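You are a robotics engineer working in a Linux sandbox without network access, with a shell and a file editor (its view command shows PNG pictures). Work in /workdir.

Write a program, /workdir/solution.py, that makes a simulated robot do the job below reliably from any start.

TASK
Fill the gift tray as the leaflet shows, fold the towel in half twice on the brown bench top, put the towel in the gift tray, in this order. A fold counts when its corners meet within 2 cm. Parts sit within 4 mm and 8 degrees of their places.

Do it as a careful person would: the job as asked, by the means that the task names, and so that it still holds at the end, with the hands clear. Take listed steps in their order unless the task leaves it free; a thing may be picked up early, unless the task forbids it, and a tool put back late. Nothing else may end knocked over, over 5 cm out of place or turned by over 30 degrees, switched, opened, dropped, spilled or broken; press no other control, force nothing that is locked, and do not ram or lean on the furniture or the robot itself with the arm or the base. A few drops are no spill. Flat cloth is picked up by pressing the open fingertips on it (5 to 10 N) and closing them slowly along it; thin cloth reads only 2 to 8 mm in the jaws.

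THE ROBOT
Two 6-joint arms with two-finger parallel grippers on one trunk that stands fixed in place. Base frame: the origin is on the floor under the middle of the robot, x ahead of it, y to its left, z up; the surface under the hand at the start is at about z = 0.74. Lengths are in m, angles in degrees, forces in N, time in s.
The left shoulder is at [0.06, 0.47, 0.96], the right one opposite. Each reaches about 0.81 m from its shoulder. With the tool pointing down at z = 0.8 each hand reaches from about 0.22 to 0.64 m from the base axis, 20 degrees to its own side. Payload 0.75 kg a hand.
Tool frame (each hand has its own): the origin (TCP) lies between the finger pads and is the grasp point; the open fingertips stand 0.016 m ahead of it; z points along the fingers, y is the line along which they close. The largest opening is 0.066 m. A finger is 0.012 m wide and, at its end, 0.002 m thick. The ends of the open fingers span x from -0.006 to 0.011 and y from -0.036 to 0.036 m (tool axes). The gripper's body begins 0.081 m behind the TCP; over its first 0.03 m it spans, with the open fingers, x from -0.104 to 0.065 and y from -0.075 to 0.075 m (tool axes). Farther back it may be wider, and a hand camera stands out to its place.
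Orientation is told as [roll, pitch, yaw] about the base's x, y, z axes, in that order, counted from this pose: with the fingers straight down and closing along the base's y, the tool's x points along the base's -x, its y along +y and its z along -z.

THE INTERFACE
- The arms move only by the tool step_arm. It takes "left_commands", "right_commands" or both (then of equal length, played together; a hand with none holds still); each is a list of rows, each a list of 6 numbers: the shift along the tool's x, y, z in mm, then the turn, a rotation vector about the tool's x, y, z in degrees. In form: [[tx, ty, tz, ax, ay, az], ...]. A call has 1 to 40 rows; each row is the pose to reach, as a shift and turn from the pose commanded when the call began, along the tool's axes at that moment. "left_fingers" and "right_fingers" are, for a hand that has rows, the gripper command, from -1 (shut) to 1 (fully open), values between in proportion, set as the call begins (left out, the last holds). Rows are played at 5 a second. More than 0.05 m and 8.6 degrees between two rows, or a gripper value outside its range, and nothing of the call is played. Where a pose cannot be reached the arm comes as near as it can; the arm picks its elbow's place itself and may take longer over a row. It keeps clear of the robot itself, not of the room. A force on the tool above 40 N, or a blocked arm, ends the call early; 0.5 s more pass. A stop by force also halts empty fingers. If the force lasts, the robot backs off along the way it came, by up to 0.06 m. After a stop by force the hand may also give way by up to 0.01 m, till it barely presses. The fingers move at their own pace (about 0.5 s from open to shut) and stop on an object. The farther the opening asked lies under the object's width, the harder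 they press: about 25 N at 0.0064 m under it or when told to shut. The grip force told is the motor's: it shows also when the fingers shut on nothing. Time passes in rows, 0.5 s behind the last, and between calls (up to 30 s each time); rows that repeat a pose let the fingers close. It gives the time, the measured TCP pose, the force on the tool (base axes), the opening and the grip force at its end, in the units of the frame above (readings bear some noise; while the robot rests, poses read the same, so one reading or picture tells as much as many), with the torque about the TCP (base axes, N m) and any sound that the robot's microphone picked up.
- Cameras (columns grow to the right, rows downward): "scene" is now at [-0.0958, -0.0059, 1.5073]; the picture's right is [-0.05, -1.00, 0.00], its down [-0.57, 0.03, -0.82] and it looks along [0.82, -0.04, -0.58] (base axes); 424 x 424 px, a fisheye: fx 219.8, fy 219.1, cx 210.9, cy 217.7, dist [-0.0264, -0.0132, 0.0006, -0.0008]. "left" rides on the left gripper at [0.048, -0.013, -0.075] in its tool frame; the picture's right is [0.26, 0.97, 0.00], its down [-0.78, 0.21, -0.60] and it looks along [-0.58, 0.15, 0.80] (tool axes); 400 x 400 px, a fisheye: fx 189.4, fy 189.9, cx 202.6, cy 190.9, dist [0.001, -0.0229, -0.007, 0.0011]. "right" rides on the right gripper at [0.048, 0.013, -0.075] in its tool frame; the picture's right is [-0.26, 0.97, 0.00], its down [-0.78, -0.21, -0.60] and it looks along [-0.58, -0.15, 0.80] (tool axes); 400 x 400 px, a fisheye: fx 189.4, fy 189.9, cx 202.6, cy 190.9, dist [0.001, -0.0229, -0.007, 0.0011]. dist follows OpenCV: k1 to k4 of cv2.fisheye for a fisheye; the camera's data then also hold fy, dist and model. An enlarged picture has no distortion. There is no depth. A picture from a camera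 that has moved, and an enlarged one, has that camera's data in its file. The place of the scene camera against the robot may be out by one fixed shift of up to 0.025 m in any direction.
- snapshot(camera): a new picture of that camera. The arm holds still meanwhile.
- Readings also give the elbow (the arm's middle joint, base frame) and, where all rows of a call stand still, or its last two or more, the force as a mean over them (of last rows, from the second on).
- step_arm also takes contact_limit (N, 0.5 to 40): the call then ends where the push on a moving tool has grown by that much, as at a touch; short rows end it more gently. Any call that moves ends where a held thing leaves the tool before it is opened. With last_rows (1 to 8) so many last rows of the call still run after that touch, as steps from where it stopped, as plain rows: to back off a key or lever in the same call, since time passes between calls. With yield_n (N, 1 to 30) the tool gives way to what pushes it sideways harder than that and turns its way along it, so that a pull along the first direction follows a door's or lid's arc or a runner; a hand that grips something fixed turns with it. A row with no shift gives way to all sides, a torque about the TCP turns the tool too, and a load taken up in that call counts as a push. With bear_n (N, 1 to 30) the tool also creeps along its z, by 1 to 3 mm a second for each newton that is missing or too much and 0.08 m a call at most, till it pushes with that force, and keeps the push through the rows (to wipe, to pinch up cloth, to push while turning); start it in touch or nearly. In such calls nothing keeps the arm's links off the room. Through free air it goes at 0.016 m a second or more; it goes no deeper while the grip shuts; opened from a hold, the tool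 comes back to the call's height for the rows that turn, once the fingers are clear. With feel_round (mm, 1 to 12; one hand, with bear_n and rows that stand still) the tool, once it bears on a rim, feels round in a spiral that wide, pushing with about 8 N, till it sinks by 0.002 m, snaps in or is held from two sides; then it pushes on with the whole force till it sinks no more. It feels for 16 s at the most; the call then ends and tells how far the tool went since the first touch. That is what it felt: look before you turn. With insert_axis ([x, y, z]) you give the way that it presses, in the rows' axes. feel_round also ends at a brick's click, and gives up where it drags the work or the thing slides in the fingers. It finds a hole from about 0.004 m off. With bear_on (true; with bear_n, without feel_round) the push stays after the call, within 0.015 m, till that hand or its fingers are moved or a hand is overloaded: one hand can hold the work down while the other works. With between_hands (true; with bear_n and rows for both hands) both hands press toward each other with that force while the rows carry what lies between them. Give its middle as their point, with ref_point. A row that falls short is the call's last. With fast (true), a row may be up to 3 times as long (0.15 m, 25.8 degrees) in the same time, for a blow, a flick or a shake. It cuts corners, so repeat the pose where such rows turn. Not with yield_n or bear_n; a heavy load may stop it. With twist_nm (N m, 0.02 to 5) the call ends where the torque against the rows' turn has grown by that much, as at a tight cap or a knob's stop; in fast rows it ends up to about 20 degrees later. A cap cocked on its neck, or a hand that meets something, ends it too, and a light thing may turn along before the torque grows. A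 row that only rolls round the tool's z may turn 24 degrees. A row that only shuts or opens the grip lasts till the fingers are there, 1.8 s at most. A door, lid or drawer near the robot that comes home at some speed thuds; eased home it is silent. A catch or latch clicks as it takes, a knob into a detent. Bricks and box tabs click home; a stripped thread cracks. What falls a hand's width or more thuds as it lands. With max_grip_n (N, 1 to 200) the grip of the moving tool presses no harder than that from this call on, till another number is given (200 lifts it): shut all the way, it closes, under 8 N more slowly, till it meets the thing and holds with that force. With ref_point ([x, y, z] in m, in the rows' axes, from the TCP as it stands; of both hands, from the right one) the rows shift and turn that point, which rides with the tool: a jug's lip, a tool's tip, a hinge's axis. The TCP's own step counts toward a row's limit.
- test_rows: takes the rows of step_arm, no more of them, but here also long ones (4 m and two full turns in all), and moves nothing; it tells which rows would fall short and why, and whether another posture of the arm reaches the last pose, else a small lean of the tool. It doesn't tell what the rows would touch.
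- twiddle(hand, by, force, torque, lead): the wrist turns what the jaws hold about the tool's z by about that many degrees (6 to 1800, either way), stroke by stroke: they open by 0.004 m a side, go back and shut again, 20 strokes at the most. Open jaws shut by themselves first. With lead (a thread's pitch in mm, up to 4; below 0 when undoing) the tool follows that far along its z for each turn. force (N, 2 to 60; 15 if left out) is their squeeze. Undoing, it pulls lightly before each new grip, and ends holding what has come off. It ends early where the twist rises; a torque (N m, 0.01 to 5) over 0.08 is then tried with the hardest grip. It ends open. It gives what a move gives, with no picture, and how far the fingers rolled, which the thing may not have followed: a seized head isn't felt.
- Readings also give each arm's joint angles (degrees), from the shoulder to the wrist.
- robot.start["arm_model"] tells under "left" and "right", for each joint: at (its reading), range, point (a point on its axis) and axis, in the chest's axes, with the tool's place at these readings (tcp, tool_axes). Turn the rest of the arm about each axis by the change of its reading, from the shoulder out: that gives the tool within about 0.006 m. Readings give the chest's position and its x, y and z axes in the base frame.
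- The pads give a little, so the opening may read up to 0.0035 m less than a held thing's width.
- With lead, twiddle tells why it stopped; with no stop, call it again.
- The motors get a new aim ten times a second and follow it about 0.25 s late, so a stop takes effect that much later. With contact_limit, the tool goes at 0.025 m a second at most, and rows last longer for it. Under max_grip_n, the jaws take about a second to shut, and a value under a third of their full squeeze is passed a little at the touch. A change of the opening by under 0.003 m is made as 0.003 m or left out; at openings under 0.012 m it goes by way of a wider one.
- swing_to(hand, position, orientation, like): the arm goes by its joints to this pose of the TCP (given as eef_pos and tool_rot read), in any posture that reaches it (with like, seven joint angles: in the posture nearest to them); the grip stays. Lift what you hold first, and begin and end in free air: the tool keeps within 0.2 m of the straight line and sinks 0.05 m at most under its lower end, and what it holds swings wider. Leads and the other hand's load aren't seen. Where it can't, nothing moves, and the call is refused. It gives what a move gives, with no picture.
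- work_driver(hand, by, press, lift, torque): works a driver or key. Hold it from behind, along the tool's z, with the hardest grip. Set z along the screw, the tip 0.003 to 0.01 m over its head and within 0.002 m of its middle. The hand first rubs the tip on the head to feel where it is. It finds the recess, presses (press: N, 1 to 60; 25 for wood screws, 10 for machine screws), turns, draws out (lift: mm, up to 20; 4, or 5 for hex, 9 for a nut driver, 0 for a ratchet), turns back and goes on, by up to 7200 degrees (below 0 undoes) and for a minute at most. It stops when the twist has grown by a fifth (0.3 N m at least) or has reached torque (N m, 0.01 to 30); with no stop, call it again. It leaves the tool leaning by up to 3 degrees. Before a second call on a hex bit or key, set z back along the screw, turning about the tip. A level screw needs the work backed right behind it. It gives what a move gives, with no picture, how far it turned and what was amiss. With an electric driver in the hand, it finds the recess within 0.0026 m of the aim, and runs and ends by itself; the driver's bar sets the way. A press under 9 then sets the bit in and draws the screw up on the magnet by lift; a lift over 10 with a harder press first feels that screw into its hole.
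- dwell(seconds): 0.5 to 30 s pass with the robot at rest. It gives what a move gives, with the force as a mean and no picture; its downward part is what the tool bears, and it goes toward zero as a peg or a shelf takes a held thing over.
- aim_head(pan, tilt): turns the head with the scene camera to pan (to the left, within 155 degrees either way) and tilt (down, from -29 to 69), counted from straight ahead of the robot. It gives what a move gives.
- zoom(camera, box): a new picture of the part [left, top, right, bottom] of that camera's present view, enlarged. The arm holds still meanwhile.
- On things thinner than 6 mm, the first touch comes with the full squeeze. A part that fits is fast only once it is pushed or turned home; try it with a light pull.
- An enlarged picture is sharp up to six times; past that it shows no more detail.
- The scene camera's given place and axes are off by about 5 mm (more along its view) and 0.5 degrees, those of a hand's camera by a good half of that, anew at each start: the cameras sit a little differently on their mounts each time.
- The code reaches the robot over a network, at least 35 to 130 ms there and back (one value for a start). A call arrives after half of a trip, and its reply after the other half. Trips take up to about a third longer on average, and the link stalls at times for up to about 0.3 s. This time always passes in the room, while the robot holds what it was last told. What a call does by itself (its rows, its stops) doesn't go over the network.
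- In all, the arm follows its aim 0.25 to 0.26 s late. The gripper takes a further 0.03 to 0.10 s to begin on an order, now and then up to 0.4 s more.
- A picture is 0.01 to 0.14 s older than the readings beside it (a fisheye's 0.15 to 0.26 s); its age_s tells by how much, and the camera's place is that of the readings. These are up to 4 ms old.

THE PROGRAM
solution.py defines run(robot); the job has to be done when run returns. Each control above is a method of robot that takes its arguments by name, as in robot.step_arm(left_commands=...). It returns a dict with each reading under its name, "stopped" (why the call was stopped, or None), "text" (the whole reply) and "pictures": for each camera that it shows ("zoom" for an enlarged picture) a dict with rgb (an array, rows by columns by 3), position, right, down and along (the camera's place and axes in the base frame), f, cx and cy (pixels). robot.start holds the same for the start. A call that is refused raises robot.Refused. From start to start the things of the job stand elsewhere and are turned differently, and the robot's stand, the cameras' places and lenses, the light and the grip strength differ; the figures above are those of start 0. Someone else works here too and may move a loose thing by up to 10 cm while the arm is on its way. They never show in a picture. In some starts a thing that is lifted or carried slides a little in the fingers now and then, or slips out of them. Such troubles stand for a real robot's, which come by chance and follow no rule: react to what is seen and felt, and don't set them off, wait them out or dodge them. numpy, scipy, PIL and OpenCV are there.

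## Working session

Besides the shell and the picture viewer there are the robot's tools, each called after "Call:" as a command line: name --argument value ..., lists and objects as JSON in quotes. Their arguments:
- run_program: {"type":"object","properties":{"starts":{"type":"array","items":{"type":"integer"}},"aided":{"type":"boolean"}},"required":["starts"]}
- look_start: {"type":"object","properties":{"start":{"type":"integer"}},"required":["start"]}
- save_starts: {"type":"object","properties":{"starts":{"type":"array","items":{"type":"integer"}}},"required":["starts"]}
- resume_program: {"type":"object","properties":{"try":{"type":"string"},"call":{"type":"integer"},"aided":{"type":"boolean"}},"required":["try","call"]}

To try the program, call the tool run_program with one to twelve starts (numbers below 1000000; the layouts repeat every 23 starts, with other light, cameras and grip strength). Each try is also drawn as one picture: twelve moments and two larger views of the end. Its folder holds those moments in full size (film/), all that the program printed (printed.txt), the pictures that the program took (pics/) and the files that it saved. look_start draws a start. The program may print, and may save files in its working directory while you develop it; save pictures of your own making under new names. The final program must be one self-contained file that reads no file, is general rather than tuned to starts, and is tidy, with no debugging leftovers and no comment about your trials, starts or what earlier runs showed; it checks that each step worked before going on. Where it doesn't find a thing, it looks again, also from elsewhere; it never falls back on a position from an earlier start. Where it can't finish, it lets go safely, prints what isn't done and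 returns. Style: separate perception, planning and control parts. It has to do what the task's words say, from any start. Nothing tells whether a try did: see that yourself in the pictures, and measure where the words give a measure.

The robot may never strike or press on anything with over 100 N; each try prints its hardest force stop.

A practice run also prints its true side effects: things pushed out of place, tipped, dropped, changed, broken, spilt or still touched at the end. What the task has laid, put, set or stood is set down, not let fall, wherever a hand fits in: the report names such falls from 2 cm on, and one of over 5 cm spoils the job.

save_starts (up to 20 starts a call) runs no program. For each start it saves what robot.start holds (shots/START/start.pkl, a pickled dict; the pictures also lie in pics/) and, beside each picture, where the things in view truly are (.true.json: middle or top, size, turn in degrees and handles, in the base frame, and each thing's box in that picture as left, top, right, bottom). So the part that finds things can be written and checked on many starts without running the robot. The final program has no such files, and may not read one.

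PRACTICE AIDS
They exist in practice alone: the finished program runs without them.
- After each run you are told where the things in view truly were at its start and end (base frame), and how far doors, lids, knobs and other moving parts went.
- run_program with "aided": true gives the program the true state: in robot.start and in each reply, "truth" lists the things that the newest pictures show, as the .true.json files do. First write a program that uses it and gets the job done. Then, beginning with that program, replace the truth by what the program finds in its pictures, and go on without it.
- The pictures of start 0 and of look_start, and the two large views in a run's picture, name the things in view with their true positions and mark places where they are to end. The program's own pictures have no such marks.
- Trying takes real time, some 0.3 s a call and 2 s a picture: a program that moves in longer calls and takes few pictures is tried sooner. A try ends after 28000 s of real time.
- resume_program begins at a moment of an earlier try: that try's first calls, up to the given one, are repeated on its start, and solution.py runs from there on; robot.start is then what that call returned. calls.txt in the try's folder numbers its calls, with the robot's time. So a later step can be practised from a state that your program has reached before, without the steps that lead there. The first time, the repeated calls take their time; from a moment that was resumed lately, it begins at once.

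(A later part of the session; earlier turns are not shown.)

```bash
cd /workdir && cat src/75_folding.py; cat src/62_cloth_hands.py
```

```text
# ======================================================================================
# The job: folding the towel and laying it in the tray
# ======================================================================================

def found(corner):
    if corner is None:
        raise Setback("the towel's corner is not where it should be")
    return corner


class Folding:
    """Folds the towel in half twice and lays it in the tray."""

    def __init__(self, place):
        self.place, self.room, self.arms, self.eyes = place, place.room, place.arms, place.eyes
        self.hands = ClothHands(place)
        self.folds, self.turns, self.yaw, self.delivered = 0, 0, 0.0, False

    def outline(self, around=None, height=0.004):
        """The towel's outline in a close view of these points, or of wherever it is."""
        if around is None:
            around = self.eyes.find_towel().points
        bounds = box_corners(np.min(around, axis=0) - [0.05, 0.05, 0.0],
                             np.max(around, axis=0) + [0.05, 0.05, 0.02])
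        outline = Outline(self.eyes.close_up("scene", bounds), height)
        check_towel()
        return outline

    def hem_at(self, site):
        """The short edge that lies about at a site, or None."""
        around = apply(site, box_corners([-0.04, -0.17, 0.0], [0.15, 0.17, 0.0]))
        hems = [hem for hem in self.outline(around).hems()
                if np.linalg.norm(hem.middle - site[:3, 3]) < 0.12
                and abs(wrap(hem.facing - yaw_of(site))) < 0.6]
        note("hem", [(h.start[:2] * 1000, h.end[:2] * 1000, round(h.length, 3), round(np.degrees(h.facing))) for h in hems])
        return hems[0] if hems else None

    def outline_near(self, camera, point, height=0.004):
        view = (self.eyes.close_up(camera, point + 0.1 * circle(4)) if camera == "scene"
                else self.eyes.glance(camera))
        check_towel()
        return Outline(view, height, point)

    def corner_near(self, camera, point, inward, doubt):
        """The corner of one layer that a camera sees within `doubt` of a point, or None."""
        corners = self.outline_near(camera, point).corners()
        note("corner", camera, point[:2] * 1000, round(np.degrees(inward)), [(c.point[:2] * 1000, round(np.degrees(c.inward)), round(np.degrees(c.skew))) for c in corners])
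        return min((corner for corner in corners if np.linalg.norm(corner.point - point) < doubt
                    and abs(wrap(corner.inward - inward)) < 0.8),
                   key=lambda corner: np.linalg.norm(corner.point - point), default=None)

    def stack_near(self, camera, point, inward, height):
        """The place of a corner of several layers that a camera sees near a point, or None."""
        outline = self.outline_near(camera, point, height)
        corner = outline.stacked_corner(point, inward, 0.028)
        corner = outline.stacked_corner(point, inward, 0.045) if corner is None else corner
        note("corner stack", camera, point[:2] * 1000, corner if corner is None else corner[:2] * 1000)
        return corner

    def approach(self, hand, point, inward, height=0.07, doubt=0.03):
        """Brings a hand over the corner of one layer that lies about at a point. Returns that corner."""
        for shift in ([0.0, 0.0, 0.0], [-0.025, 0.025, 0.0], [-0.01, -0.03, 0.0], [0.03, 0.0, 0.0]):
            hold = ONE_LAYER.hold(point + about_z(inward) @ shift, inward)
            if self.hands.reaches({hand: hold}):
                self.hands.hover(hand, hold, ONE_LAYER.opening, height)
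                corner = self.corner_near(hand, point, inward, doubt)
                if corner is not None:
                    return corner
        raise Setback(f"the {hand} hand does not find the towel's corner")

    def nip(self, hand, point, inward):
        """Takes the corner of one layer that lies about at a point."""
        self.hands.take(hand, ONE_LAYER, self.approach(hand, point, inward).point, inward)

    def nip_square(self, hand, square):
        """Takes the hand's corner of the square's left side. Returns the hold on it."""
        pinch, (index, inward) = SIDE_PINCHES[hand], TAKEN[hand]
        point, inward = square.corners[index], square.yaw + inward
        self.hands.hover(hand, pinch.hold(point, inward), pinch.opening, 0.07)
        return self.hands.take(hand, pinch, found(self.stack_near(hand, point, inward, 0.008)), inward)

    def take_hem(self, outline):
        """Takes a short edge by both its corners."""
        hems = outline.hems(whole=False)
        note("hems", [(h.start[:2] * 1000, h.end[:2] * 1000, round(h.length, 3), round(np.degrees(h.facing))) for h in hems])
        if not hems:
            raise Setback("no short edge of the towel lies open")
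        plan = plan_drag(self.room, hems[0])
        if plan is None:
            raise Setback("the hands cannot take the towel's short edge between them")
        drag, dragged = plan
        self.nip("left", hems[0].start, hems[0].facing - np.pi / 4)
        self.hands.carry([{"left": drag}], 0.012)
        for attempt in itertools.count():
            try:
                corner = self.approach("right", dragged.end, dragged.facing + np.pi / 4, 0.13, 0.1)
                return self.nip("right", corner.point, corner.inward)
            except Setback:
                if attempt or self.hands.holds("right"):
                    raise
                self.place.back_off("right")

    def hang(self, site):
        """Lifts the towel by its short edge till it hangs free over the site."""
        start = levelled(Hem(*map(self.hands.tips, HANDS)).site)
        change = difference(site, start)
        keys = [hem_holds(nudged(start, share * change + [0, aside, 0, 0, 0, 0]), 0.0, height)
                for share, aside, height in ((0.0, 0.03, 0.12), (0.25, 0.05, 0.25), (0.6, 0.04, 0.38))]
        self.hands.carry([*keys, hem_holds(site, *HANGING)], 0.018)

    def sight_hem(self, hem):
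        """The short edge on the bench as the hands' cameras see it, or None if it is tucked under."""
        ends = {"left": hem.start, "right": hem.end}
        for hand, end in ends.items():
            corner = self.corner_near(hand, end, hem.facing - SIDE[hand] * np.pi / 4, 0.025)
            ends[hand] = end if corner is None else corner.point
        return Hem(*ends.values())

    def lay_half(self, site):
        """Lays the lower half of the towel on the bench. Returns its short edge."""
        aim = site @ LAYING_LEAD
        self.hang(aim)
        for attempt in range(3):
            self.hands.carry([hem_holds(aim, *key) for key in LAYING])
            landed = self.hem_at(site)
            cost = np.inf if landed is None else site_cost(self.room, landed.site)
            note("site", site[:2, 3] * 1000, np.degrees(yaw_of(site)), "cost", cost, site_cost(self.room, site))
            if cost < site_cost(self.room, site) + 1.5 * 2 ** attempt:
                return landed
            before = aim
            if landed is not None:
                aim = nudged(aim, 0.8 * difference(site, landed.site))
            self.hands.carry([*(hem_holds(before, *key) for key in LIFTING), hem_holds(aim, *HANGING)])
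        raise Setback("the towel's lower edge does not come to lie where it can be folded")

    def fold_once(self, outline):
        """Lays half of the towel down and brings the other short edge onto its short edge."""
        site = plan_site(self.room)
        self.take_hem(outline)
        hem = self.lay_half(site)
        self.hands.carry([landing_holds(hem, *key) for key in RETURNING[:2]])
        hem = self.sight_hem(hem)
        self.hands.carry([landing_holds(hem, *key) for key in RETURNING[2:]], 0.012)
        stat(self, "land1", hem.facing)
        self.hands.let_go(landing_holds(hem, *RETURNING[-1]))
        self.folds, self.yaw = 1, hem.facing

    def turn(self, square, goal):
        """Slides the square to a pose under the fingertips of both hands, pressing harder each time."""
        def holds(share, lift):
            return {hand: hold.moved((self.hands.level[hand] + lift) * UP) for hand, hold
                    in turning_holds(square.pose, goal, share).items()}

        height = max(0.0, 0.007 - 0.003 * self.turns)
        for hand, hold in holds(0.0, height).items():
            self.hands.hover(hand, hold, 0.012, 0.05)
            self.arms.sink(hand, self.hands.pose(hand, hold), (0.025, 0.01, 0.0))
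        self.hands.sweep([holds(share, height) for share in (0.25, 0.5, 0.75, 1.0)], 0.008)
        self.turns, self.yaw = self.turns + 1, yaw_of(goal)
        self.hands.sweep([holds(1.0, lift) for lift in (0.03, 0.07)], 0.012)

    def sight_side(self, square):
        """Moves the square's right corners to where the hands' cameras see them; tells if both do."""
        seen = {index: self.stack_near(hand, square.corners[index], square.yaw + inward, 0.007)
                for hand, (index, inward) in MET.items()}
        for index, point in seen.items():
            square.corners[index] = square.corners[index] if point is None else point
        return seen[1] is not None

    def fold_again(self, square):
        """Brings the square's left side over to its right side."""
        taken = {hand: self.nip_square(hand, square) for hand in ("right", "left")}
        stat(self, "nipped", square.yaw)
        span = np.linalg.norm(self.hands.tips("left") - self.hands.tips("right")) + 0.002
        square = square.moved_to(square.pose @ frame([-0.005, 0.012, 0.0]))
        self.hands.carry_stack(taken, [side_holds(square, span, *key) for key in RAISING], TWO_LAYERS)
        square = square.moved_to(square.pose @ frame([0.018, -0.008, 0.0]))
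        if not self.sight_side(square):
            square = square.moved_to(square.pose @ frame([0.0, -0.025, 0.0]))
            self.hands.carry([side_holds(square, span, *RAISING[-1])], 0.012)
            self.sight_side(square)
        stat(self, "raised", square.yaw)
        self.hands.carry([side_holds(square, span, *key) for key in LOWERING], 0.012)
        stat(self, "land2", square.yaw)
        landing = side_holds(square, span, *LOWERING[-1])
        self.hands.let_go({"right": landing["right"]})
        self.folds, self.yaw = 2, square.yaw
        stat(self, "free", square.yaw)
        with contextlib.suppress(Setback):
            self.hands.stroke(*smoothing_strokes(square))
        self.hands.let_go({"left": landing["left"]})

    def deliver(self, packet):
        """Takes the packet by its loose corners and pulls it into the tray over an end wall."""
        self.eyes.find_tray()
        entry = plan_entry(self.room)
        if entry is None:
            raise Setback("the right hand cannot take the towel into the tray")
        note("entry", entry.goal[:2] * 1000, np.degrees(entry.tail))
        corner = packet.corners[1]
        if scoop_cost(self.room, corner, packet.yaw) < np.inf:
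            self.hands.hover("right", FOUR_LAYERS.hold(*scoop_line(corner, packet.yaw)), FULL_OPENING, 0.08)
            corner = found(self.stack_near("right", corner, packet.yaw + np.pi / 4, 0.009))
        if scoop_cost(self.room, corner, packet.yaw) == np.inf:
            return self.hands.stroke(clearing_holds(packet))
        hold = self.hands.take("right", FOUR_LAYERS, *scoop_line(corner, packet.yaw))
        stat(self, "scooped", packet.yaw)
        taken = np.r_[hold.point[:2], BENCH_Z]
        leaving = [trailing_hold(taken, packet.yaw + TRAILING, *key) for key in LEAVING]
        self.hands.carry_stack({"right": hold}, leaving[:2], FOUR_LAYERS)
        stat(self, "lifted", packet.yaw)
        self.hands.carry(leaving[2:])
        over_bay = self.room.calibration.joints("right", self.hands.pose("right", entry.keys[0]["right"]))
        self.arms.follow({"right": joint_line("right", self.arms.joints("right"), over_bay, 0.015)})
        self.hands.carry(entry.keys[1:2])
        stat(self, "carried", entry.tail - TRAILING)
        self.hands.carry(entry.keys[2:], 0.014)
        stat(self, "land3", entry.tail - TRAILING)
        self.hands.let_go(entry.keys[-1])
        self.yaw = yaw_of(entry.corner)
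        stat(self, "in", self.yaw)
        self.square_up(entry)

    def sight_overhang(self, entry):
        """How far the right hand's camera sees the packet lie from the bay's side, or None."""
        for key in filter(self.hands.reaches, entry.lookouts()):
            self.hands.hover("right", key["right"], 0.012, 0.0)
            view, before = self.eyes.glance("right"), self.room.poses[TRAY]
            check_towel()
            self.eyes.follow_tray(view)
            entry.corner = self.room.poses[TRAY] @ inverse(before) @ entry.corner
            gap = Outline(view, 0.011, apply(entry.corner, [0.06, 0.12, 0.0])).overhang(entry.corner)
            note("  fold ", gap, "true", (1000 * apply(inverse(entry.corner), np.array(DEV["truth"]["towel"]["own_corners"])[DEV.get("order", [0, 1, 2, 3])])).round().astype(int).tolist() if DEV["truth"].get("towel") else "")
            if gap is not None:
                return gap
        return None

    def square_up(self, entry):
        """Evens up the packet's loose corners against the side of the bay."""
        for _ in range(3):
            gap = self.sight_overhang(entry)
            if gap is None or gap < 0.006:
                return
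            keys = entry.squaring_holds(min(gap, 0.05) - 0.003)
            if not self.hands.reaches(*keys):
                return
            self.hands.stroke(keys)

    def run(self):
        persist(self.work, self.recover, 8)

    def work(self):
        """Looks at the towel and takes the step that its shape calls for, till it lies in the tray."""
        for _ in range(10):
            self.place.park(*HANDS)
            outline = self.outline(height=0.004 + 0.005 * self.folds)
            sheet = outline.sheet(self.yaw)
            note("SHAPE", self.folds, round(outline.area, 4), sheet and (sheet.corners[:, :2].ravel() * 1000, sheet.sides * 1000, round(np.degrees(sheet.yaw))))
            if self.folds == 2 and bay_excess(self.room, outline.points) < 0.045:
                stat(self, "end", self.yaw)
                note("bay", bay_excess(self.room, outline.points))
                self.delivered = True
                if outline.is_rumpled():
                    self.folds = 0
                    raise Defeat("the towel has come apart on its way into the tray")
                return
            if self.folds == 2 and sheet and sheet.fits(PACKET):
                stat(self, "packet", sheet.yaw)
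                self.deliver(sheet)
            elif self.folds and sheet and sheet.fits(SQUARE):
                stat(self, "square", sheet.yaw)
                self.folds, goal = 1, plan_square(self.room)
                if goal is None:
                    raise Defeat("the bench has no room for the second fold")
                note("cost", square_cost(self.room, sheet), square_cost(self.room, square_at(goal)), 1000 * difference(sheet.pose, goal))
                if square_cost(self.room, sheet) < square_cost(self.room, square_at(goal)) + 0.8:
                    self.fold_again(sheet)
                else:
                    self.turn(sheet, goal)
            elif self.folds:
                stat(self, "odd", self.yaw)
                raise Setback("the towel does not lie neatly folded")
            else:
                self.fold_once(outline)
        raise Defeat("the towel does not come to lie as it should")

    def recover(self):
        """Lowers what the hands hold to the bench and lets it go."""
        holding = [hand for hand in HANDS if self.hands.holds(hand)]
        if holding:
            with contextlib.suppress(Setback):
                self.hands.put_down(holding)
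        if self.hands.shut:
            self.arms.grip(dict.fromkeys(self.hands.shut, 0.04))
            self.hands.shut.clear()
        self.place.back_off(*HANDS)

    def undone(self):
        steps = ["fold the towel in half", "fold the towel in half again"][self.folds:]
        return steps if self.delivered else [*steps, "put the towel in the gift tray"]


class ClothHands:
    """Pinches cloth up, carries it and lets it go."""

    def __init__(self, place):
        self.place, self.room, self.arms = place, place.room, place.arms
        self.level, self.shut = dict.fromkeys(HANDS, 0.0), set()

    def tips(self, hand):
        return tips_of(self.arms.tool(hand))

    def holds(self, hand, pinch=ONE_LAYER):
        return hand in self.shut and self.arms.opening(hand) > pinch.least

    def room_for(self, key):
        return self.place.room_for(*key) if len(key) == 1 else self.room

    def reaches(self, *keys):
        return holds_cost(self.room_for(keys[0]), *keys) < np.inf

    def pose(self, hand, hold):
        pose = plan_hold(self.place.room_for(hand), hand, hold)[0]
        if pose is None:
            raise Setback(f"the {hand} hand does not reach the towel")
        return pose

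    def hover(self, hand, hold, opening, height):
        """Brings the open hand over a hold, leaning further if that is too high for it."""
        pose = shifted(self.pose(hand, hold), height * UP)
        if self.room.reach(hand, pose) < 0.05 or body_gap(
                self.place.room_for(hand), hand, self.room.calibration.joints(hand, pose)) < 0.02:
            pose = self.pose(hand, hold.moved(height * UP))
        self.place.travel(hand, pose, opening)

    def ease_off(self, hand, height, opening):
        """Lifts a hand that has pressed. Pressing leaves its command in doubt, which a swing mends."""
        self.glide({hand: shifted(self.arms.tool(hand), height * UP)}, 0.008, {hand: opening})
        self.arms.swing(hand, self.arms.tool(hand))

    def press(self, hand, hold, pinch):
        """Presses the open fingertips on the cloth and the bench, and notes at what level that is."""
        pose = self.pose(hand, hold)
        aim = shifted(pose, 0.002 * unit((CHAINS[hand].shoulder - hold.point) * [1.0, 1.0, 0.0]))
        outside = -pinch.run_up * hold.inward
        self.arms.sink(hand, shifted(aim, outside), (0.04 + pinch.thickness,))
        for attempt in range(3):
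            self.arms.sink(hand, shifted(aim, outside),
                           (0.022 + pinch.thickness, 0.007 + pinch.thickness / 2))
            if pinch.run_up:
                self.arms.sink(hand, aim, (0.002,))
            self.arms.press(hand, pinch.opening, 6.5)
            drift = (self.arms.tool(hand) - pose)[:3, 3] @ hold.inward
            note("  pressed", hand, 1000 * drift, 1000 * (self.tips(hand) - hold.point), "tilt", np.degrees(np.arccos(-pose[2, 2])), "reach", np.degrees(self.room.reach(hand, pose)))
            if abs(drift) < 0.006 or attempt == 2:
                break
            self.ease_off(hand, 0.03, pinch.opening)
            aim = shifted(aim, -0.8 * drift * hold.inward)
        self.level[hand] = float(np.clip((self.arms.tool(hand) - pose)[2, 3], -0.005, 0.001))

    def scoop(self, hand, holds, pinch):
        """Slides the pressing fingers from the first of a pinch's stages through the others."""
        axes = self.arms.tool(hand)[:3, :3]
        poses = [on_tips(hold.point, rotation((hold.slant - holds[0].slant) * heading(hold.ridge)) @ axes)
                 for hold in holds]
        for (before, pose), (_, opening, _) in zip(itertools.pairwise(poses), pinch.stages[1:]):
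            with contextlib.suppress(Slip):
                self.arms.press(hand, opening, pinch.force, self.arms.tool(hand) @ inverse(before) @ pose)

    def take(self, hand, pinch, corner, inward):
        """Pinches up a corner and returns the hold on it; unless all its layers came, it lets go."""
        holds = [pinch.hold(corner, inward, stage) for stage in range(len(pinch.stages))]
        self.press(hand, holds[0], pinch)
        self.scoop(hand, holds, pinch)
        self.shut.add(hand)
        self.arms.press(hand, 0.0, 6.5, max_grip_n=40)
        note("  pinched", hand, self.arms.opening(hand))
        self.ease_off(hand, 0.014, 0.0)
        taken = dataclasses.replace(holds[0], point=self.tips(hand), slant=0.0)
        if not self.holds(hand, pinch):
            self.let_go({hand: taken})
            raise Setback(f"the {hand} hand did not get hold of the towel")
        return taken

    def sweep(self, keys, step=0.015):
        """Takes the hands through their holds. Returns the rows of joint angles that they passed."""
        tools = {hand: self.arms.tool(hand) for hand in keys[0]}
        paths = plan_sweep(self.room_for(keys[0]), tools, keys, step)
        if paths is None:
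            raise Setback("the hands cannot take the towel that way")
        self.arms.follow(paths)
        note("  at", [(round(np.degrees(min(map(CHAINS[h].margin, paths[h])))), self.arms.opening(h), (1000 * (self.tips(h) - [0, 0, BENCH_Z])).round().astype(int).tolist()) for h in paths])
        return paths

    def carry(self, keys, step=0.015):
        self.sweep(keys, step)
        if not all(map(self.holds, keys[0])):
            raise Setback("the towel slipped from the fingers")

    def carry_stack(self, taken, keys, pinch):
        """Carries layers through the keys; if one is lost, the rest go back to where they were taken."""
        paths = self.sweep(keys, 0.012)
        if not self.holds("right", pinch) or not all(map(self.holds, taken)):
            self.arms.follow({hand: path[::-1] for hand, path in paths.items()})
            self.let_go(taken)
            raise Setback("a layer of the towel slipped from the fingers")

    def glide(self, poses, step, openings=None):
        """Takes the hands straight to tool poses, or as near as they reach."""
        self.arms.follow({hand: [CHAINS[hand].limited(self.room.calibration.joints(hand, each))
                                 for each in pose_line(self.arms.tool(hand), pose, step)]
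                          for hand, pose in poses.items()}, openings)

    def let_go(self, key):
        """Opens the hands by steps, their inner fingers staying put, so that the corners fall outward."""
        def pose(hand, hold):
            planned = plan_hold(self.place.room_for(hand), hand, hold)[0]
            return on_tips(hold.point, self.arms.tool(hand)[:3, :3]) if planned is None else planned

        shut = {hand: self.arms.opening(hand) for hand in key}
        for opening in RELEASE_OPENINGS:
            opened = {hand: hold.opened(opening - shut[hand]) for hand, hold in key.items()}
            self.glide({hand: pose(hand, hold) for hand, hold in opened.items()}, 0.004,
                       dict.fromkeys(key, opening))
            self.shut -= set(key)
        rising = [{hand: hold.moved(lift * UP) for hand, hold in opened.items()} for lift in (0.025, 0.09)]
        if self.reaches(*rising):
            self.sweep(rising, 0.012)
        else:
            self.glide({hand: pose(hand, hold) for hand, hold in rising[-1].items()}, 0.012)

    def stroke(self, *strokes):
        """Draws the nearly shut fingers of the right hand through the first stroke that it reaches."""
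        keys = next((keys for keys in strokes if self.reaches(*keys)), None)
        if keys is None:
            raise Setback("the right hand cannot stroke the towel where it lies")
        self.hover("right", keys[0]["right"], 0.012, 0.0)
        self.sweep(keys[1:3], 0.008)
        self.sweep(keys[3:], 0.007)

    def put_down(self, hands):
        """Lowers the hands to the bench, where they can take the corners up again."""
        key = {}
        for hand in hands:
            x, y, _ = self.tips(hand)
            x, y = max(x, self.room.bench_edge + 0.05), max(y, -0.02) if hand == "left" else y
            yaw = bearing(self.arms.tool(hand)[:3, 1]) - np.pi / 2
            key[hand] = Hold(np.array([x, y, BENCH_Z + 0.03]), yaw)
        self.sweep([key])
```

```bash
cd /workdir && cat tools/dev.py; cat src/37_cloth.py; ls runs/102_start151/pics | tail -30; tail -5 runs/102_start151/calls.txt | cut -c1-200
```

```text
import glob,sys,pickle,time,json
sys.path.insert(0,'/workdir/tools')
exec(''.join(open(f).read() for f in sorted(glob.glob('/workdir/src/*.py'))))
del print
def note(*a): print("    ",*[round(float(x),4) if isinstance(x,(float,np.floating)) else x for x in a])
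from logs import pics
from mont import montage
np.set_printoptions(precision=1,suppress=True,linewidth=170)
NAMED={p.name:p for p in (*PARTS,LEAFLET)}; NAMED['tray']=TRAY
def true_pose(truth,name):
    for t in truth:
        if t['name']==name and 'centre' in t: return frame(t['centre'][:2]+[t['foot_top_z'][0]],about_z(np.radians(t['yaw'])))
def show(view,k=1.0,gain=110):
    im=np.clip(view.rgb[...,::-1]*gain*(0.5+0.5*view.open[...,None]),0,255).astype(np.uint8); return cv2.resize(im,None,fx=k,fy=k,interpolation=cv2.INTER_CUBIC)
def dot(im,u,k,col,r=14):
    if np.all(np.abs(u)<3000): cv2.circle(im,tuple((((np.asarray(u)+.5)*k-.5)*16).astype(int)),r,col,-1,cv2.LINE_AA,4)
def draw(view,items,k=1.0,im=None):
    if im is None: im=show(view,k)
    for model,pose in items:
        e=model.edges(apply(inverse(pose),view.eye)); sc=min(2,np.sqrt(view.focal[0]/190))
        for u in view.project(apply(pose,e.points)): dot(im,u,k,(255,0,255))
        P,px,n,_=match_edges(view,model,pose,2.5*sc); u=view.project(apply(pose,P)) if len(P) else []
        for a,b,c in zip(u,px,n):
            dot(im,a,k,(0,255,0) if abs((a-b)@c)<.9*sc else (255,255,0))
    return im
class Replay:
    """Rebuilds the program's state at a picture of a logged run."""
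    def __init__(s,run):
        s.P=pics(run); s.start={**s.P[0]['state'],'pictures':{p['cam']:p['pic'] for p in s.P if p['i']<=3*('base' in s.P[0]['state'])}}; s.Refused=Exception; s.place=Workplace(s)
        s.bal={}
        base=s.P[0]['state'].get('base')
        if base:
            s.place.calibration.mounts=base['mounts']; s.bal=dict(base['balances']); s.place.eyes.balances=dict(s.bal); return
        for p in s.P[3:]:
            if p['name']=='snapshot' and p['cam'] not in s.bal: s.at(p['i']); s.bal[p['cam']]=s.place.eyes.balances[p['cam']]=s.view.balance
    def at(s,i):
        p=s.p=[p for p in s.P if p['i']==i][0]; pl=s.place
        pl.calibration.errors=p['errors']; pl.arms.readings=p['state']; pl.room.poses={NAMED[k]:v for k,v in p['room'].items() if k in NAMED}
        s.view=pl.eyes._view(p['cam'],p['pic']); s.truth={t['name']:t for t in p['truth'] or [] if 'centre' in t}
        return s.view
    def true(s,part):
        t=s.truth[getattr(part,'name','gift tray')]; return frame(np.array(t['centre'])-part.middle,about_z(np.radians(t['yaw'])))
def plan_image(view,z=0.744,k=0.001,box=(0.15,0.75,-0.2,0.6)):
    xs=np.arange(box[1],box[0],-k); ys=np.arange(box[3],box[2],-k)
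    g=np.stack(np.broadcast_arrays(xs[:,None],ys,z),-1)
    return sample(show(view),view.project(g)), lambda p: np.array([(box[3]-p[1])/k,(box[1]-p[0])/k])
class Shot:
    def __init__(s,k):
        s.start=pickle.load(open(f'/workdir/shots/{k}/start.pkl','rb')); s.Refused=Exception; s.place=Workplace(s)
        s.view=s.place.eyes._view('scene',s.start['pictures']['scene'])
        s.truth={t['name']:t for t in json.load(open(f'/workdir/shots/{k}/pics/000_scene.true.json'))['things']}


# ======================================================================================
# Perception: the towel
# ======================================================================================

TOWEL_WIDTH, FOLD_WIDTH = 0.252, 0.126
SQUARE, PACKET = (0.246, 0.260), (0.252, 0.138)


@dataclass
class Line:
    """A straight stretch of an outline, with the cloth on its left."""
    point: np.ndarray
    way: np.ndarray

    @property
    def inward(self):
        return np.cross(UP, self.way)

    def crossing(self, other):
        along = cross2(other.point - self.point, other.way) / cross2(self.way, other.way)
        return self.point + along * self.way


def fit_line(points, way):
    """The line through most of the points that runs roughly along `way`."""
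    weights = np.ones(len(points))
    for softness in (0.006, 0.003, 0.002, 0.002):
        line = Line(weights @ points / weights.sum(), way)
        along, across = (points - line.point) @ way, (points - line.point) @ line.inward
        slope = (weights * along) @ across / ((weights * along) @ along + 1e-9)
        way = unit(way + slope * line.inward)
        weights = 1.0 / (1.0 + ((across - slope * along) / softness) ** 2)
    return Line(line.point, way)


@dataclass
class Corner:
    """A corner of an outline, with the bearings along which the outline comes and goes."""
    point: np.ndarray
    coming: float
    going: float
    index: int

    @property
    def inward(self):
        return self.going + np.pi / 2 - wrap(self.going - self.coming) / 2

    @property
    def skew(self):
        return abs(wrap(self.going - self.coming - np.pi / 2))


@dataclass
class Hem:
    """A short edge of the towel from corner to corner, with the cloth on its left."""
    start: np.ndarray
    end: np.ndarray

    @property
    def middle(self):
        return (self.start + self.end) / 2

    @property
    def length(self):
        return float(np.linalg.norm(self.end - self.start))

    @property
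    def facing(self):
        """The bearing from the edge into the cloth."""
        return wrap(bearing(self.end - self.start) + np.pi / 2)

    @property
    def site(self):
        return frame(self.middle, about_z(self.facing))


@dataclass
class Sheet:
    """The folded towel's corners, counter-clockwise from the left one of its short edges."""
    corners: np.ndarray

    @property
    def yaw(self):
        return bearing(self.corners[2:].mean(0) - self.corners[:2].mean(0))

    @property
    def pose(self):
        return frame(self.corners.mean(0), about_z(self.yaw))

    @property
    def right_side(self):
        """The frame at the near right corner whose x points to the far right one."""
        return frame(self.corners[1], about_z(bearing(self.corners[2] - self.corners[1])))

    @property
    def sides(self):
        return np.linalg.norm(self.corners - np.roll(self.corners, -1, axis=0), axis=1)

    def moved_to(self, pose):
        return Sheet(apply(pose @ inverse(self.pose), self.corners))

    def fits(self, size):
        """Whether it is a rectangle of about this length and width."""
        diagonals = np.linalg.norm(self.corners[:2] - self.corners[2:], axis=1)
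        return np.abs(self.sides - np.tile(size[::-1], 2)).max() < 0.022 and np.ptp(diagonals) < 0.03


class Outline:
    """The outline, counter-clockwise, of the towel's largest patch or of that `near` a point.

    It is taken to lie `height` over the bench, and is `sure` where nothing hides its outside.
    """

    CELL, STEP = 0.0015, 0.002
    LOW, HIGH = np.array([0.10, -0.80]), np.array([0.95, 0.85])

    def __init__(self, view, height=0.004, near=None):
        xs, ys = (np.arange(low, high, self.CELL) for low, high in zip(self.LOW, self.HIGH))
        grid = np.stack(np.broadcast_arrays(xs, ys[:, None], BENCH_Z + height), -1).astype(np.float32)
        at = view.project(grid)
        seen = np.uint8(sample(view.open, at) > 0.99)
        cloth = np.uint8(sample(view.colour("blue"), at) > 0.3) * seen
        cloth = cv2.morphologyEx(cv2.morphologyEx(cloth, cv2.MORPH_OPEN, disc(1)), cv2.MORPH_CLOSE, disc(2))
        contours = cv2.findContours(cloth, cv2.RETR_EXTERNAL, cv2.CHAIN_APPROX_NONE)[0]
        contour = max((each for each in contours if cv2.contourArea(each) * self.CELL ** 2 > 0.0006),
                      key=cv2.contourArea if near is None else lambda each: cv2.pointPolygonTest(
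                          each, ((near[:2] - self.LOW) / self.CELL).tolist(), True),
                      default=np.zeros((1, 1, 2), np.int32))
        self.area = cv2.contourArea(contour) * self.CELL ** 2
        shade = cv2.GaussianBlur(np.log(sample(view.rgb.sum(2), at) + 0.01), (0, 0), 2.0)
        self.relief = np.hypot(*np.gradient(shade)) / self.CELL
        cells = contour[::-1 if cv2.contourArea(contour, True) < 0 else 1, 0].astype(float)
        cells = gaussian_filter1d(cells, 1.5, axis=0, mode="wrap")
        marks = np.r_[0.0, np.cumsum(np.linalg.norm(np.roll(cells, -1, axis=0) - cells, axis=1))]
        steps = np.arange(0.0, marks[-1] + 1e-9, self.STEP / self.CELL)
        cells = np.array([np.interp(steps, marks, np.r_[column, column[0]]) for column in cells.T]).T
        self.points = np.c_[self.LOW + cells * self.CELL, np.full(len(cells), BENCH_Z)]
        self.sure = sample(cv2.erode(seen, disc(3)), cells[None])[0] > 0

    def side(self, start, end, reach=0.015):
        """The line of the outline that runs near the way between two points, or None."""
        guess = Line((start + end) / 2, unit((end - start) * [1.0, 1.0, 0.0]))
        ways = unit(np.roll(self.points, -3, axis=0) - np.roll(self.points, 3, axis=0))
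        offsets = self.points - guess.point
        near = (self.sure & (np.abs(offsets @ guess.way) < np.linalg.norm(end - start) / 2)
                & (np.abs(offsets @ guess.inward) < reach) & (ways @ guess.way > 0.85))
        return fit_line(self.points[near], guess.way) if near.sum() >= 6 else None

    def corners(self, leg=0.03):
        """The corners that are about square."""
        count, span = len(self.points), int(leg / self.STEP)
        coming = self.points - np.roll(self.points, span, axis=0)
        going = np.roll(coming, -span, axis=0)
        turns = np.arctan2(cross2(coming, going), np.sum(coming * going, axis=1))
        peaks = (turns > 0.8) & (turns == maximum_filter1d(turns, 2 * span + 1, mode="wrap"))
        corners = []
        for index in np.flatnonzero(peaks):
            legs = [(index + sign * np.arange(3, span + 4)) % count for sign in (-1, 1)]
            if all(self.sure[each[:span * 2 // 3]].all() for each in legs):
                first, second = (fit_line(self.points[each[self.sure[each]]], unit(way[index]))
                                 for each, way in zip(legs, (coming, going)))
                corners.append(Corner(first.crossing(second), bearing(first.way),
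                                      bearing(second.way), index))
        return [corner for corner in corners if corner.skew < 0.6
                and np.linalg.norm(corner.point - self.points[corner.index]) < 0.015]

    def stacked_corner(self, point, inward, doubt):
        """Where the sides of a square corner near a point meet, whatever steps its layers make; or None."""
        coming, going = heading(inward + np.pi / 4), heading(inward - np.pi / 4)
        sides = [self.side(point + 0.08 * coming, point, doubt),
                 self.side(point, point + 0.08 * going, doubt)]
        if any(side is None for side in sides) or cross2(sides[0].way, sides[1].way) < 0.9:
            return None
        return sides[0].crossing(sides[1])

    def roughness(self, points):
        """How steeply the cloth's shading changes at these points, which tells of creases."""
        return float(sample(self.relief, ((points[:, :2] - self.LOW) / self.CELL)[None]).mean())

    def is_rumpled(self):
        """Whether creases run all over the cloth."""
        mask = np.zeros(self.relief.shape, np.uint8)
        cv2.fillPoly(mask, [np.int32((self.points[:, :2] - self.LOW) / self.CELL)], 1)
        relief = self.relief[cv2.erode(mask, disc(12)) > 0]
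        return np.sum(relief > 3.2) > len(relief) / 2

    def hems(self, whole=True):
        """The stretches that may be a short edge with flat cloth behind it, the likeliest first.

        Each begins at a corner. Unless it is to be `whole`, the corner at its end may be tucked in.
        """
        found, corners = [], self.corners()
        for first in corners:
            ahead = np.roll(self.points, -first.index, axis=0)
            ends = [(each.point, (each.index - first.index) % len(ahead), 0.03 * each.skew)
                    for each in corners]
            ends += [(point, 85, 0.04) for point in ahead[85:86] if not whole]
            for end, count, doubt in ends:
                hem = Hem(first.point, end)
                if (0.19 if whole else 0.16) < hem.length < 0.28:
                    bulge = np.abs((ahead[:count] - hem.start) @ heading(hem.facing)).max()
                    rough = self.roughness(apply(hem.site, list(itertools.product(
                        np.linspace(0.02, 0.05, 7), np.linspace(-0.4, 0.4, 40) * hem.length, [0.0]))))
                    if bulge < 0.024 and rough < 10:
                        found.append((0.3 * abs(hem.length - TOWEL_WIDTH) + bulge + 0.03 * first.skew
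                                      + doubt + 0.01 * rough, hem))
        return [hem for _, hem in sorted(found, key=lambda each: each[0])]

    def sheet(self, yaw):
        """The quadrangle that the outline makes, taken as turned about by `yaw`; or None."""
        box = cv2.boxPoints(cv2.minAreaRect(np.float32(self.points[:, :2])))
        box = np.c_[box, np.full(4, BENCH_Z)]
        box = np.roll(box, -np.argmin((box + np.roll(box, -1, axis=0)) @ heading(yaw)), axis=0)
        sides = [self.side(a + 0.1 * (b - a), b + 0.1 * (a - b), 0.03)
                 for a, b in zip(box, np.roll(box, -1, axis=0))]
        if any(side is None for side in sides):
            return None
        return Sheet(np.array([sides[index - 1].crossing(side) for index, side in enumerate(sides)]))

    def overhang(self, corner):
        """How far a packet's loose side lies from the x of a frame at its loose corners, or None.

        The place of its fold tells that, as the corners themselves hide each other.
        """
        fold = self.side(*apply(corner, [[0.12, 0.14, 0.0], [0.0, 0.14, 0.0]]), 0.04)
        if fold is None:
            return None
        return apply(inverse(corner), fold.crossing(Line(corner[:3, 3], corner[:3, 1])))[1] - FOLD_WIDTH
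368_zoom.json
368_zoom.png
383_scene.json
383_scene.png
384_zoom.json
384_zoom.png
388_right.json
388_right.png
402_left.json
402_left.png
412_right.json
412_right.png
414_left.json
414_left.png
428_scene.json
428_scene.png
429_zoom.json
429_zoom.png
430_zoom.json
430_zoom.png
433_right.json
433_right.png
457_right.json
457_right.png
464_right.json
464_right.png
466_scene.json
466_scene.png
467_zoom.json
467_zoom.png
418 843.4 s dwell
419 843.5 s snapshot
420 852.0 s step_arm
421 852.0 s snapshot
422 852.2 s zoom
```

```bash
cd /workdir && cat src/55_cloth_plans.py
```

```text
# ======================================================================================
# Planning: holding and carrying cloth
# ======================================================================================

FINGERTIPS = np.array([[0.010, 0.0, 0.016], [-0.004, 0.0, 0.018]])


@dataclass
class Hold:
    """Where the fingertips are, and the bearing of the ridge of cloth between them.

    The inner finger is on the ridge's left, and is the higher one if the fingers `slant`.
    To get within reach the tool may lean on top of that; if `strict`, only along the ridge.
    With `flip` the hand is turned half round.
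    """
    point: np.ndarray
    ridge: float
    slant: float = 0.0
    strict: bool = False
    flip: bool = False

    @property
    def inward(self):
        return heading(self.ridge + np.pi / 2)

    def moved(self, shift):
        return dataclasses.replace(self, point=self.point + shift)

    def opened(self, width):
        """The hold once the jaws have opened by `width` while the inner finger stayed put."""
        return self.moved(-width / 2 * self.inward)


@dataclass
class Pinch:
    """A way to take a corner with one finger inside it and one outside.

    Each stage gives how far inside the corner the outer finger is, the opening, and how much
    higher the inner finger stands. The hand comes down at the first stage, after a `run_up` under
    layers that overhang. In the others the outer finger rolls a stack up against the inner one,
    which pins it with `force`. Jaws that shut to less than `least` do not have all the layers.
    """
    stages: tuple
    thickness: float = 0.0
    least: float = 0.0012
    run_up: float = 0.0
    flip: bool = False
    force: float = 4.5

    @property
    def opening(self):
        return self.stages[0][1]

    def hold(self, corner, inward, stage=0):
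        depth, opening, rise = self.stages[stage]
        slant = np.arcsin(rise / opening)
        return Hold(corner + (depth + opening / 2 * np.cos(slant)) * heading(inward) + rise / 2 * UP,
                    inward - np.pi / 2, slant, True, self.flip)

    def cost(self, room, hand, corner, inward):
        """The mean cost of the first and the last stage."""
        return holds_cost(room, *({hand: self.hold(corner, inward, stage)} for stage in (0, -1))) / 2


ONE_LAYER = Pinch(((-0.012, 0.046, 0.0032),))
CREASE = Pinch(((-0.014, 0.054, 0.0038),), thickness=0.006, flip=True)
TWO_LAYERS = Pinch(((-0.016, 0.062, 0.007), (0.003, 0.043, 0.005), (0.018, 0.028, 0.005),
                    (0.030, 0.016, 0.005)), thickness=0.006, least=0.0037, flip=True, force=5.5)
FOUR_LAYERS = Pinch(((0.0, 0.066, 0.027), (0.0, 0.066, 0.0135), (0.016, 0.050, 0.0105),
                     (0.030, 0.036, 0.0105), (0.045, 0.022, 0.0105)), least=0.0072, run_up=0.018)
RELEASE_OPENINGS = (0.018, 0.033)


def tips_of(tool):
    """The point under the middle of the fingertips, level with their lowest end."""
    tips = apply(tool, FINGERTIPS)
    return np.r_[tips[:, :2].mean(0), tips[:, 2].min()]


def on_tips(point, axes):
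    return frame(point - tips_of(frame(axes=axes)), axes)


def body_gap(room, hand, joints):
    """The gap of an arm that holds cloth; the robot wants extra room over its own stand."""
    tool = room.calibration.tool(hand, joints)
    x, _, z = apply(tool, HAND_BODY).T
    return min(room.arm_gap(hand, joints, HAND_BODY), np.maximum(x - 0.185, z - 0.83).min(),
               room.thing_gap(apply(tool, FINGER_ENDS), [TRAY]))


def plan_hold(room, hand, hold):
    """The least strained tool pose for a hold, and its cost, which is inf if there is none."""
    radial = bearing(hold.point - CHAINS[hand].shoulder)
    height = hold.point[2] - BENCH_Z
    ridge = hold.ridge + np.pi * hold.flip - radial
    slanting = rotation(hold.slant * heading(hold.ridge))
    best = None, np.inf
    for swerve in [ridge] if hold.strict else np.radians([0, 30, -30, 60, -60, 90]):
        extra = 0.0 if hold.strict else 0.05 * swerve ** 2
        if best[1] < extra + 0.25:
            break
        options = []
        for lean in np.radians(np.arange(-45, 47 + 35 * ramp(height, 0.04, 0.11), 3.0)):
            pose = on_tips(hold.point, slanting @ tool_axes(radial + swerve, lean, ridge - swerve))
            joints = room.calibration.joints(hand, pose)
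            reach = CHAINS[hand].margin(joints)
            if reach > 0.03:
                options.append((extra + 0.2 * lean ** 2 + 4 * max(0.0, 0.35 - reach) ** 2
                                + 30 * max(0.0, 0.1 - reach), pose, joints))
        for cost, pose, joints in sorted(options, key=lambda option: option[0]):
            if cost < best[1]:
                gap = body_gap(room, hand, joints)
                cost += 60 * max(0.0, 0.022 - gap) if gap > 0.005 else np.inf
                best = min(best, (pose, cost), key=lambda option: option[1])
    return best


def released(key):
    return {hand: hold.opened(RELEASE_OPENINGS[-1]) for hand, hold in key.items()}


def holds_cost(room, *keys):
    """The summed cost of keys, each with a hold for one hand or both; inf if a wrist must unwind."""
    total, rolls = 0.0, {}
    for hand, hold in itertools.chain(*(key.items() for key in keys)):
        pose, cost = plan_hold(room, hand, hold)
        if pose is None:
            return np.inf
        roll = room.calibration.joints(hand, pose)[5]
        if abs(roll - rolls.get(hand, roll)) > np.pi:
            return np.inf
        total, rolls[hand] = total + cost, roll
    return total


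def plan_sweep(room, tools, keys, step):
    """For each hand, rows of joint angles from its tool pose through its holds, or None.

    The hands pass their holds at the same moments. Between two holds a tool goes straight,
    unless that is out of reach; then the arm goes by its joints.
    """
    ways = {hand: [tools[hand], *(plan_hold(room, hand, key[hand])[0] for key in keys)]
            for hand in keys[0]}
    if any(pose is None for way in ways.values() for pose in way):
        return None
    moves = np.array([[difference(b, a) for a, b in itertools.pairwise(way)] for way in ways.values()])
    marks = np.r_[0.0, np.cumsum((np.linalg.norm(moves[..., :3], axis=2) + 1e-6
                                  + 0.15 * np.linalg.norm(moves[..., 3:], axis=2)).max(0))]
    stations = np.interp(eased(int(marks[-1] / step) + 2) * marks[-1], marks, np.arange(len(marks)))
    paths = {hand: [] for hand in ways}
    for (hand, way), index in itertools.product(ways.items(), range(len(keys))):
        shares = stations[(stations > index) & (stations <= index + 1)] - index
        change = difference(way[index + 1], way[index])
        start, end = (room.calibration.joints(hand, pose) for pose in way[index:index + 2])
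        rows = [room.calibration.joints(hand, nudged(way[index], share * change)) for share in shares]
        if (min(map(CHAINS[hand].margin, [end, *rows])) < 0.02
                or np.abs(np.diff([start, *rows, end], axis=0)).max() > 0.5):
            rows = [start + share * (end - start) for share in shares]
        paths[hand] += rows
    return paths


# ======================================================================================
# Planning: the two folds and the way into the tray
# ======================================================================================

HEM_SPREAD = 0.110

# The first fold, as (ahead, height) of the hands from where the lower short edge is laid:
# the towel hangs, that edge is dragged till it trails, half of the towel is laid down, and
# the other half is brought back over it.
HANGING = (-0.09, 0.505)
LAYING = ((-0.07, 0.465), (0.0, 0.458), (0.07, 0.45), (0.16, 0.345), (0.26, 0.229))
LIFTING = ((0.16, 0.345), (0.06, 0.46))
LAYING_LEAD = frame([-0.005, -0.028, 0.0], about_z(0.07))
RETURNING = ((0.17, 0.195), (0.10, 0.12), (0.05, 0.06), (0.025, 0.02))

# Each hand lands this far ahead and to the left of that. The second fold pushes the inner
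# layer out at both its ends alike if the first lays that layer a little to the right.
LANDING = {"left": (0.008, -0.022), "right": (-0.003, 0.002)}

# The second fold, as (aside, height, turn, slant) from the square's right side.
RAISING = ((0.185, 0.05, -35, 0), (0.16, 0.08, -18, 10), (0.125, 0.095, 0, 25))
LOWERING = ((0.087, 0.082, 15, 35), (0.056, 0.055, 30, 35), (0.035, 0.026, 40, 30))
SIDE_INSET, SIDE_SPAN = 0.0175, 0.2

# How the square's near right corner gives way, at the most, as the second fold is made.
CREEP = frame([0.0, -0.025, 0.0], about_z(np.radians(8)))

# For each hand, the square's corners that it takes and lands on, and the bearings into them.
TAKEN = {"right": (0, -np.pi / 4), "left": (3, -3 * np.pi / 4)}
MET = {"right": (1, np.pi / 4), "left": (2, 3 * np.pi / 4)}
SIDE_PINCHES = {"right": TWO_LAYERS, "left": CREASE}

# The packet is scooped up across its loose corners and trails from there, askew of its long
# sides. It is pulled in over the tray's end wall, as (short of the goal, height, slant).
LOWEST_CORNER, GRIP_INSET = np.array([[0.002, 0.014, 0.0], [0.052, 0.049, 0.0]])
SCOOPING, TRAILING = np.radians([39.0, 14.0])
CARRYING_HEIGHT = 0.39
LEAVING = ((0.005, 0.05, 25), (0.03, 0.14, 25), (0.05, 0.28, 15), (0.03, CARRYING_HEIGHT, 0))
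BAY_HALF = np.array([0.088, 0.156])
ENTERING = ((0.30, CARRYING_HEIGHT, -20), (0.30, 0.26, -35), (0.29, 0.225, -35), (0.25, 0.21, -35),
            (0.19, 0.185, -30), (0.12, 0.135, -20), (0.06, 0.085, -10), (-0.005, 0.05, 0),
            (0.0, 0.015, 5))


def hem_holds(site, ahead, height):
    """Both hands at the corners of a short edge, `ahead` of a site along its x."""
    return {hand: Hold(apply(site, [ahead, SIDE[hand] * HEM_SPREAD, height]),
                       yaw_of(site) - np.pi / 2 - SIDE[hand] * np.pi / 4) for hand in HANDS}


def landing_holds(hem, ahead, height):
    """Each hand `ahead` of its corner of a short edge that lies on the bench."""
    return {hand: dataclasses.replace(hold, point=corner + about_z(hem.facing) @ [
        ahead + LANDING[hand][0], LANDING[hand][1], height])
            for (hand, hold), corner in zip(hem_holds(hem.site, ahead, height).items(), (hem.start, hem.end))}


def side_holds(square, span, aside, height, turn, slant):
    """Both hands, `span` apart, on the square's left side, which is `aside` of its right side."""
    side = square.right_side
    yaw, turn = yaw_of(side), np.radians(turn)
    return {"right": Hold(apply(side, [SIDE_INSET, aside - 0.008, height]), yaw - turn, np.radians(slant)),
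            "left": Hold(apply(side, [SIDE_INSET + span, aside, height]), yaw + turn)}


def stroke_holds(origin, start, end, turn):
    """The holds that draw the right hand's fingertips between two points, given in a frame."""
    start, end = apply(origin, start), apply(origin, end)
    slope = 0.007 * unit(end - start)
    return [{"right": Hold(point, yaw_of(origin) + np.radians(turn))}
            for point in (start - slope + 0.052 * UP, start - slope + 0.022 * UP, start,
                          end, end + slope + 0.022 * UP, end + slope + 0.072 * UP)]


def smoothing_strokes(square):
    """Strokes that smooth the top layer toward its corner after the second fold, the best first."""
    return [stroke_holds(square.right_side, [along + 0.013, aside + 0.002, 0.015], [along, aside, 0.015], -65)
            for along, aside in ((0.038, 0.026), (0.031, 0.038), (0.027, 0.05))]


def clearing_holds(packet):
    """The stroke that slides the packet's near end away from what stands on its right."""
    return stroke_holds(packet.right_side, [0.07, 0.065, 0.011], [0.07, 0.11, 0.011], -65)


def turning_holds(start, goal, share):
    """Both hands on the square's diagonal, when it has gone a share of the way between two poses."""
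    change = difference(goal, start)
    pose = nudged(start, share * change)
    reach = 0.075 + 0.002 * share
    return {hand: Hold(apply(pose, [SIDE[hand] * reach, SIDE[hand] * reach, 0.0]),
                       bearing(start[:3, 3] - CHAINS[hand].shoulder) + (share - 0.5) * change[5])
            for hand in HANDS}


def trailing_hold(point, tail, short, height, slant):
    """The hold on a packet that trails toward the bearing `tail`, `short` of a point."""
    return {"right": Hold(point + short * heading(tail) + height * UP,
                          tail - TRAILING + SCOOPING - np.pi / 2, np.radians(slant))}


def scoop_line(corner, yaw):
    """Where and toward which bearing the fingers take a packet's near right corner."""
    return corner + about_z(yaw) @ LOWEST_CORNER, yaw + SCOOPING


def scoop_cost(room, corner, yaw):
    return FOUR_LAYERS.cost(room, "right", *scoop_line(corner, yaw))


def square_at(pose):
    return Sheet(apply(pose, np.array([[-1, 1, 0], [-1, -1, 0], [1, -1, 0], [1, 1, 0]]) * [*SQUARE, 0] / 2))


def crowding(room, square):
    """The cost of a square's nearness to the things on the bench and to its edge."""
    rim = np.vstack([between(a, b, 9) for a, b in zip(square.corners, np.roll(square.corners, 1, axis=0))])
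    return 60 * (max(0.0, 0.03 - room.thing_gap(rim + 0.01 * UP))
                 + max(0.0, room.bench_edge + 0.022 - rim[:, 0].min()))


def site_cost(room, site):
    """The cost of finishing the first fold once the towel's lower edge lies at this site."""
    return (crowding(room, square_at(site @ frame([SQUARE[0] / 2, 0.0, 0.0])))
            + holds_cost(room, hem_holds(site, *RETURNING[0]), hem_holds(site, *RETURNING[-1]),
                         released(hem_holds(site, *RETURNING[-1]))))


def plan_site(room):
    """Where the towel's lower edge is best laid, given that it may land a little off."""
    def cost(site):
        return (holds_cost(room, hem_holds(site, LAYING[-1][0] - 0.03, LAYING[-1][1]))
                + sum(site_cost(room, shifted(site, [error, error, 0.0])) for error in (0.01, -0.01)) / 2)

    near = max(0.30, room.bench_edge + 0.035)
    return min((frame([near + np.sin(turn) * TOWEL_WIDTH / 2, y, BENCH_Z], about_z(turn))
                for turn in np.radians([20, 12]) for y in (0.06, 0.04, 0.08)), key=cost)


def square_cost(room, square, limit=np.inf):
    """The cost of folding a square where it lies and of taking the packet up; inf from `limit` on."""
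    def parts():
        yield crowding(room, square)
        for hand, (index, inward) in TAKEN.items():
            yield 2 * SIDE_PINCHES[hand].cost(room, hand, square.corners[index], square.yaw + inward)
        landing = side_holds(square, SIDE_SPAN, *LOWERING[-1])
        yield holds_cost(room, landing, released(landing)) / 2
        yield scoop_cost(room, square.corners[1], square.yaw) / 2
        crept = square.right_side @ CREEP
        yield min(scoop_cost(room, crept[:3, 3], yaw_of(crept)) / 2, 1.5)

    total = 0.0
    for part in parts():
        total += part
        if total >= limit:
            return np.inf
    return total


def plan_square(room):
    """The pose in which the square is best folded again, or None."""
    best, least = None, np.inf
    yaws = np.radians([58, 50, 66, 42])
    for yaw, y, x in itertools.product(yaws, (0.04, 0.06, 0.02, 0.08, 0.1), (0.0, 0.02)):
        pose = (frame([x + max(0.275, room.bench_edge + 0.025), y, BENCH_Z], about_z(yaw))
                @ frame([SQUARE[0] / 2, -SQUARE[1] / 2, 0.0]))
        cost = square_cost(room, square_at(pose), least)
        if cost < least:
            best, least = pose, cost
    return best


def plan_drag(room, hem):
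    """The hold to which the left hand drags a hem's start, and where its end will lie; or None.

    The flat end of the towel swings round, so that its long edge points away from the rest.
    """
    anchor, best, least = hem.start + 0.25 * heading(hem.facing), None, np.inf
    for x, y, turn in itertools.product((0.235, 0.265, 0.295), np.arange(-0.08, 0.11, 0.03), (0.0, 0.5)):
        point = np.array([x, y, BENCH_Z])
        way = bearing(point - anchor) + np.pi / 2
        drag = Hold(point + 0.02 * UP, way - np.pi / 4 - turn)
        pose, cost = plan_hold(room, "left", drag)
        cost += 0.3 * np.linalg.norm(point - hem.start) + 0.1 * turn
        if cost < least:
            crowded = room.beside("left", room.calibration.joints("left", pose))
            cost += holds_cost(crowded, *({"right": ONE_LAYER.hold(
                point + 0.23 * heading(way + error) + height * UP, way + error + 0.75 * np.pi)}
                for error, height in ((-0.1, 0.0), (0.1, 0.0), (0.0, 0.1))))
        if cost < least:
            best, least = (drag, Hem(point, point + 0.23 * heading(way))), cost
    return best


@dataclass
class Entry:
    """A way into the tray. The packet's loose corners go to `corner`, a frame in a corner of the bay."""
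    corner: np.ndarray

    @property
    def goal(self):
        return apply(self.corner, GRIP_INSET + [0.0, 0.01, 0.0])

    @property
    def tail(self):
        return yaw_of(self.corner) + TRAILING

    @property
    def keys(self):
        return [trailing_hold(self.goal, self.tail, *key) for key in ENTERING]

    def squaring_holds(self, length):
        """The stroke that draws the top layer toward the bay's side, which stops the layers below."""
        start = [0.045 + length / 4, 0.06 + length, 0.018]
        return stroke_holds(self.corner, start, [0.045, 0.06, 0.018], -51)

    def lookouts(self):
        """Holds from which the right hand's camera may see the packet's fold."""
        yaw = yaw_of(self.corner)
        return [{"right": Hold(apply(self.corner, [0.045, aside, 0.10]), yaw + np.radians(turn))}
                for aside, turn in ((0.06, 0), (0.05, -25), (0.03, -51))]


def bay_excess(room, points):
    """How far the farthest of the points lies outside the tray's empty bay."""
    return float((np.abs(apply(inverse(room.poses[TRAY]), points) - TRAY.BAY)[:, :2] - BAY_HALF).max())


def plan_entry(room):
    """The best way to take the packet into the tray, or None."""
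    best, least = None, np.inf
    for end in (-1, 1):
        bay = levelled(room.poses[TRAY] @ frame(TRAY.BAY, about_z(end * np.pi / 2)))
        entry = Entry(bay @ frame([-0.122, -0.083, 0.0]))
        hanging = entry.goal + ENTERING[0][0] * heading(entry.tail) + np.vstack(
            [0.05 * circle(8) + height * UP for height in (0.07, 0.15, 0.22)])
        cost = 100 * max(0.0, 0.02 - room.gap(hanging, [TRAY, *PARTS])) + holds_cost(room, *entry.keys)
        if cost < least:
            best, least = entry, cost
    return best
```

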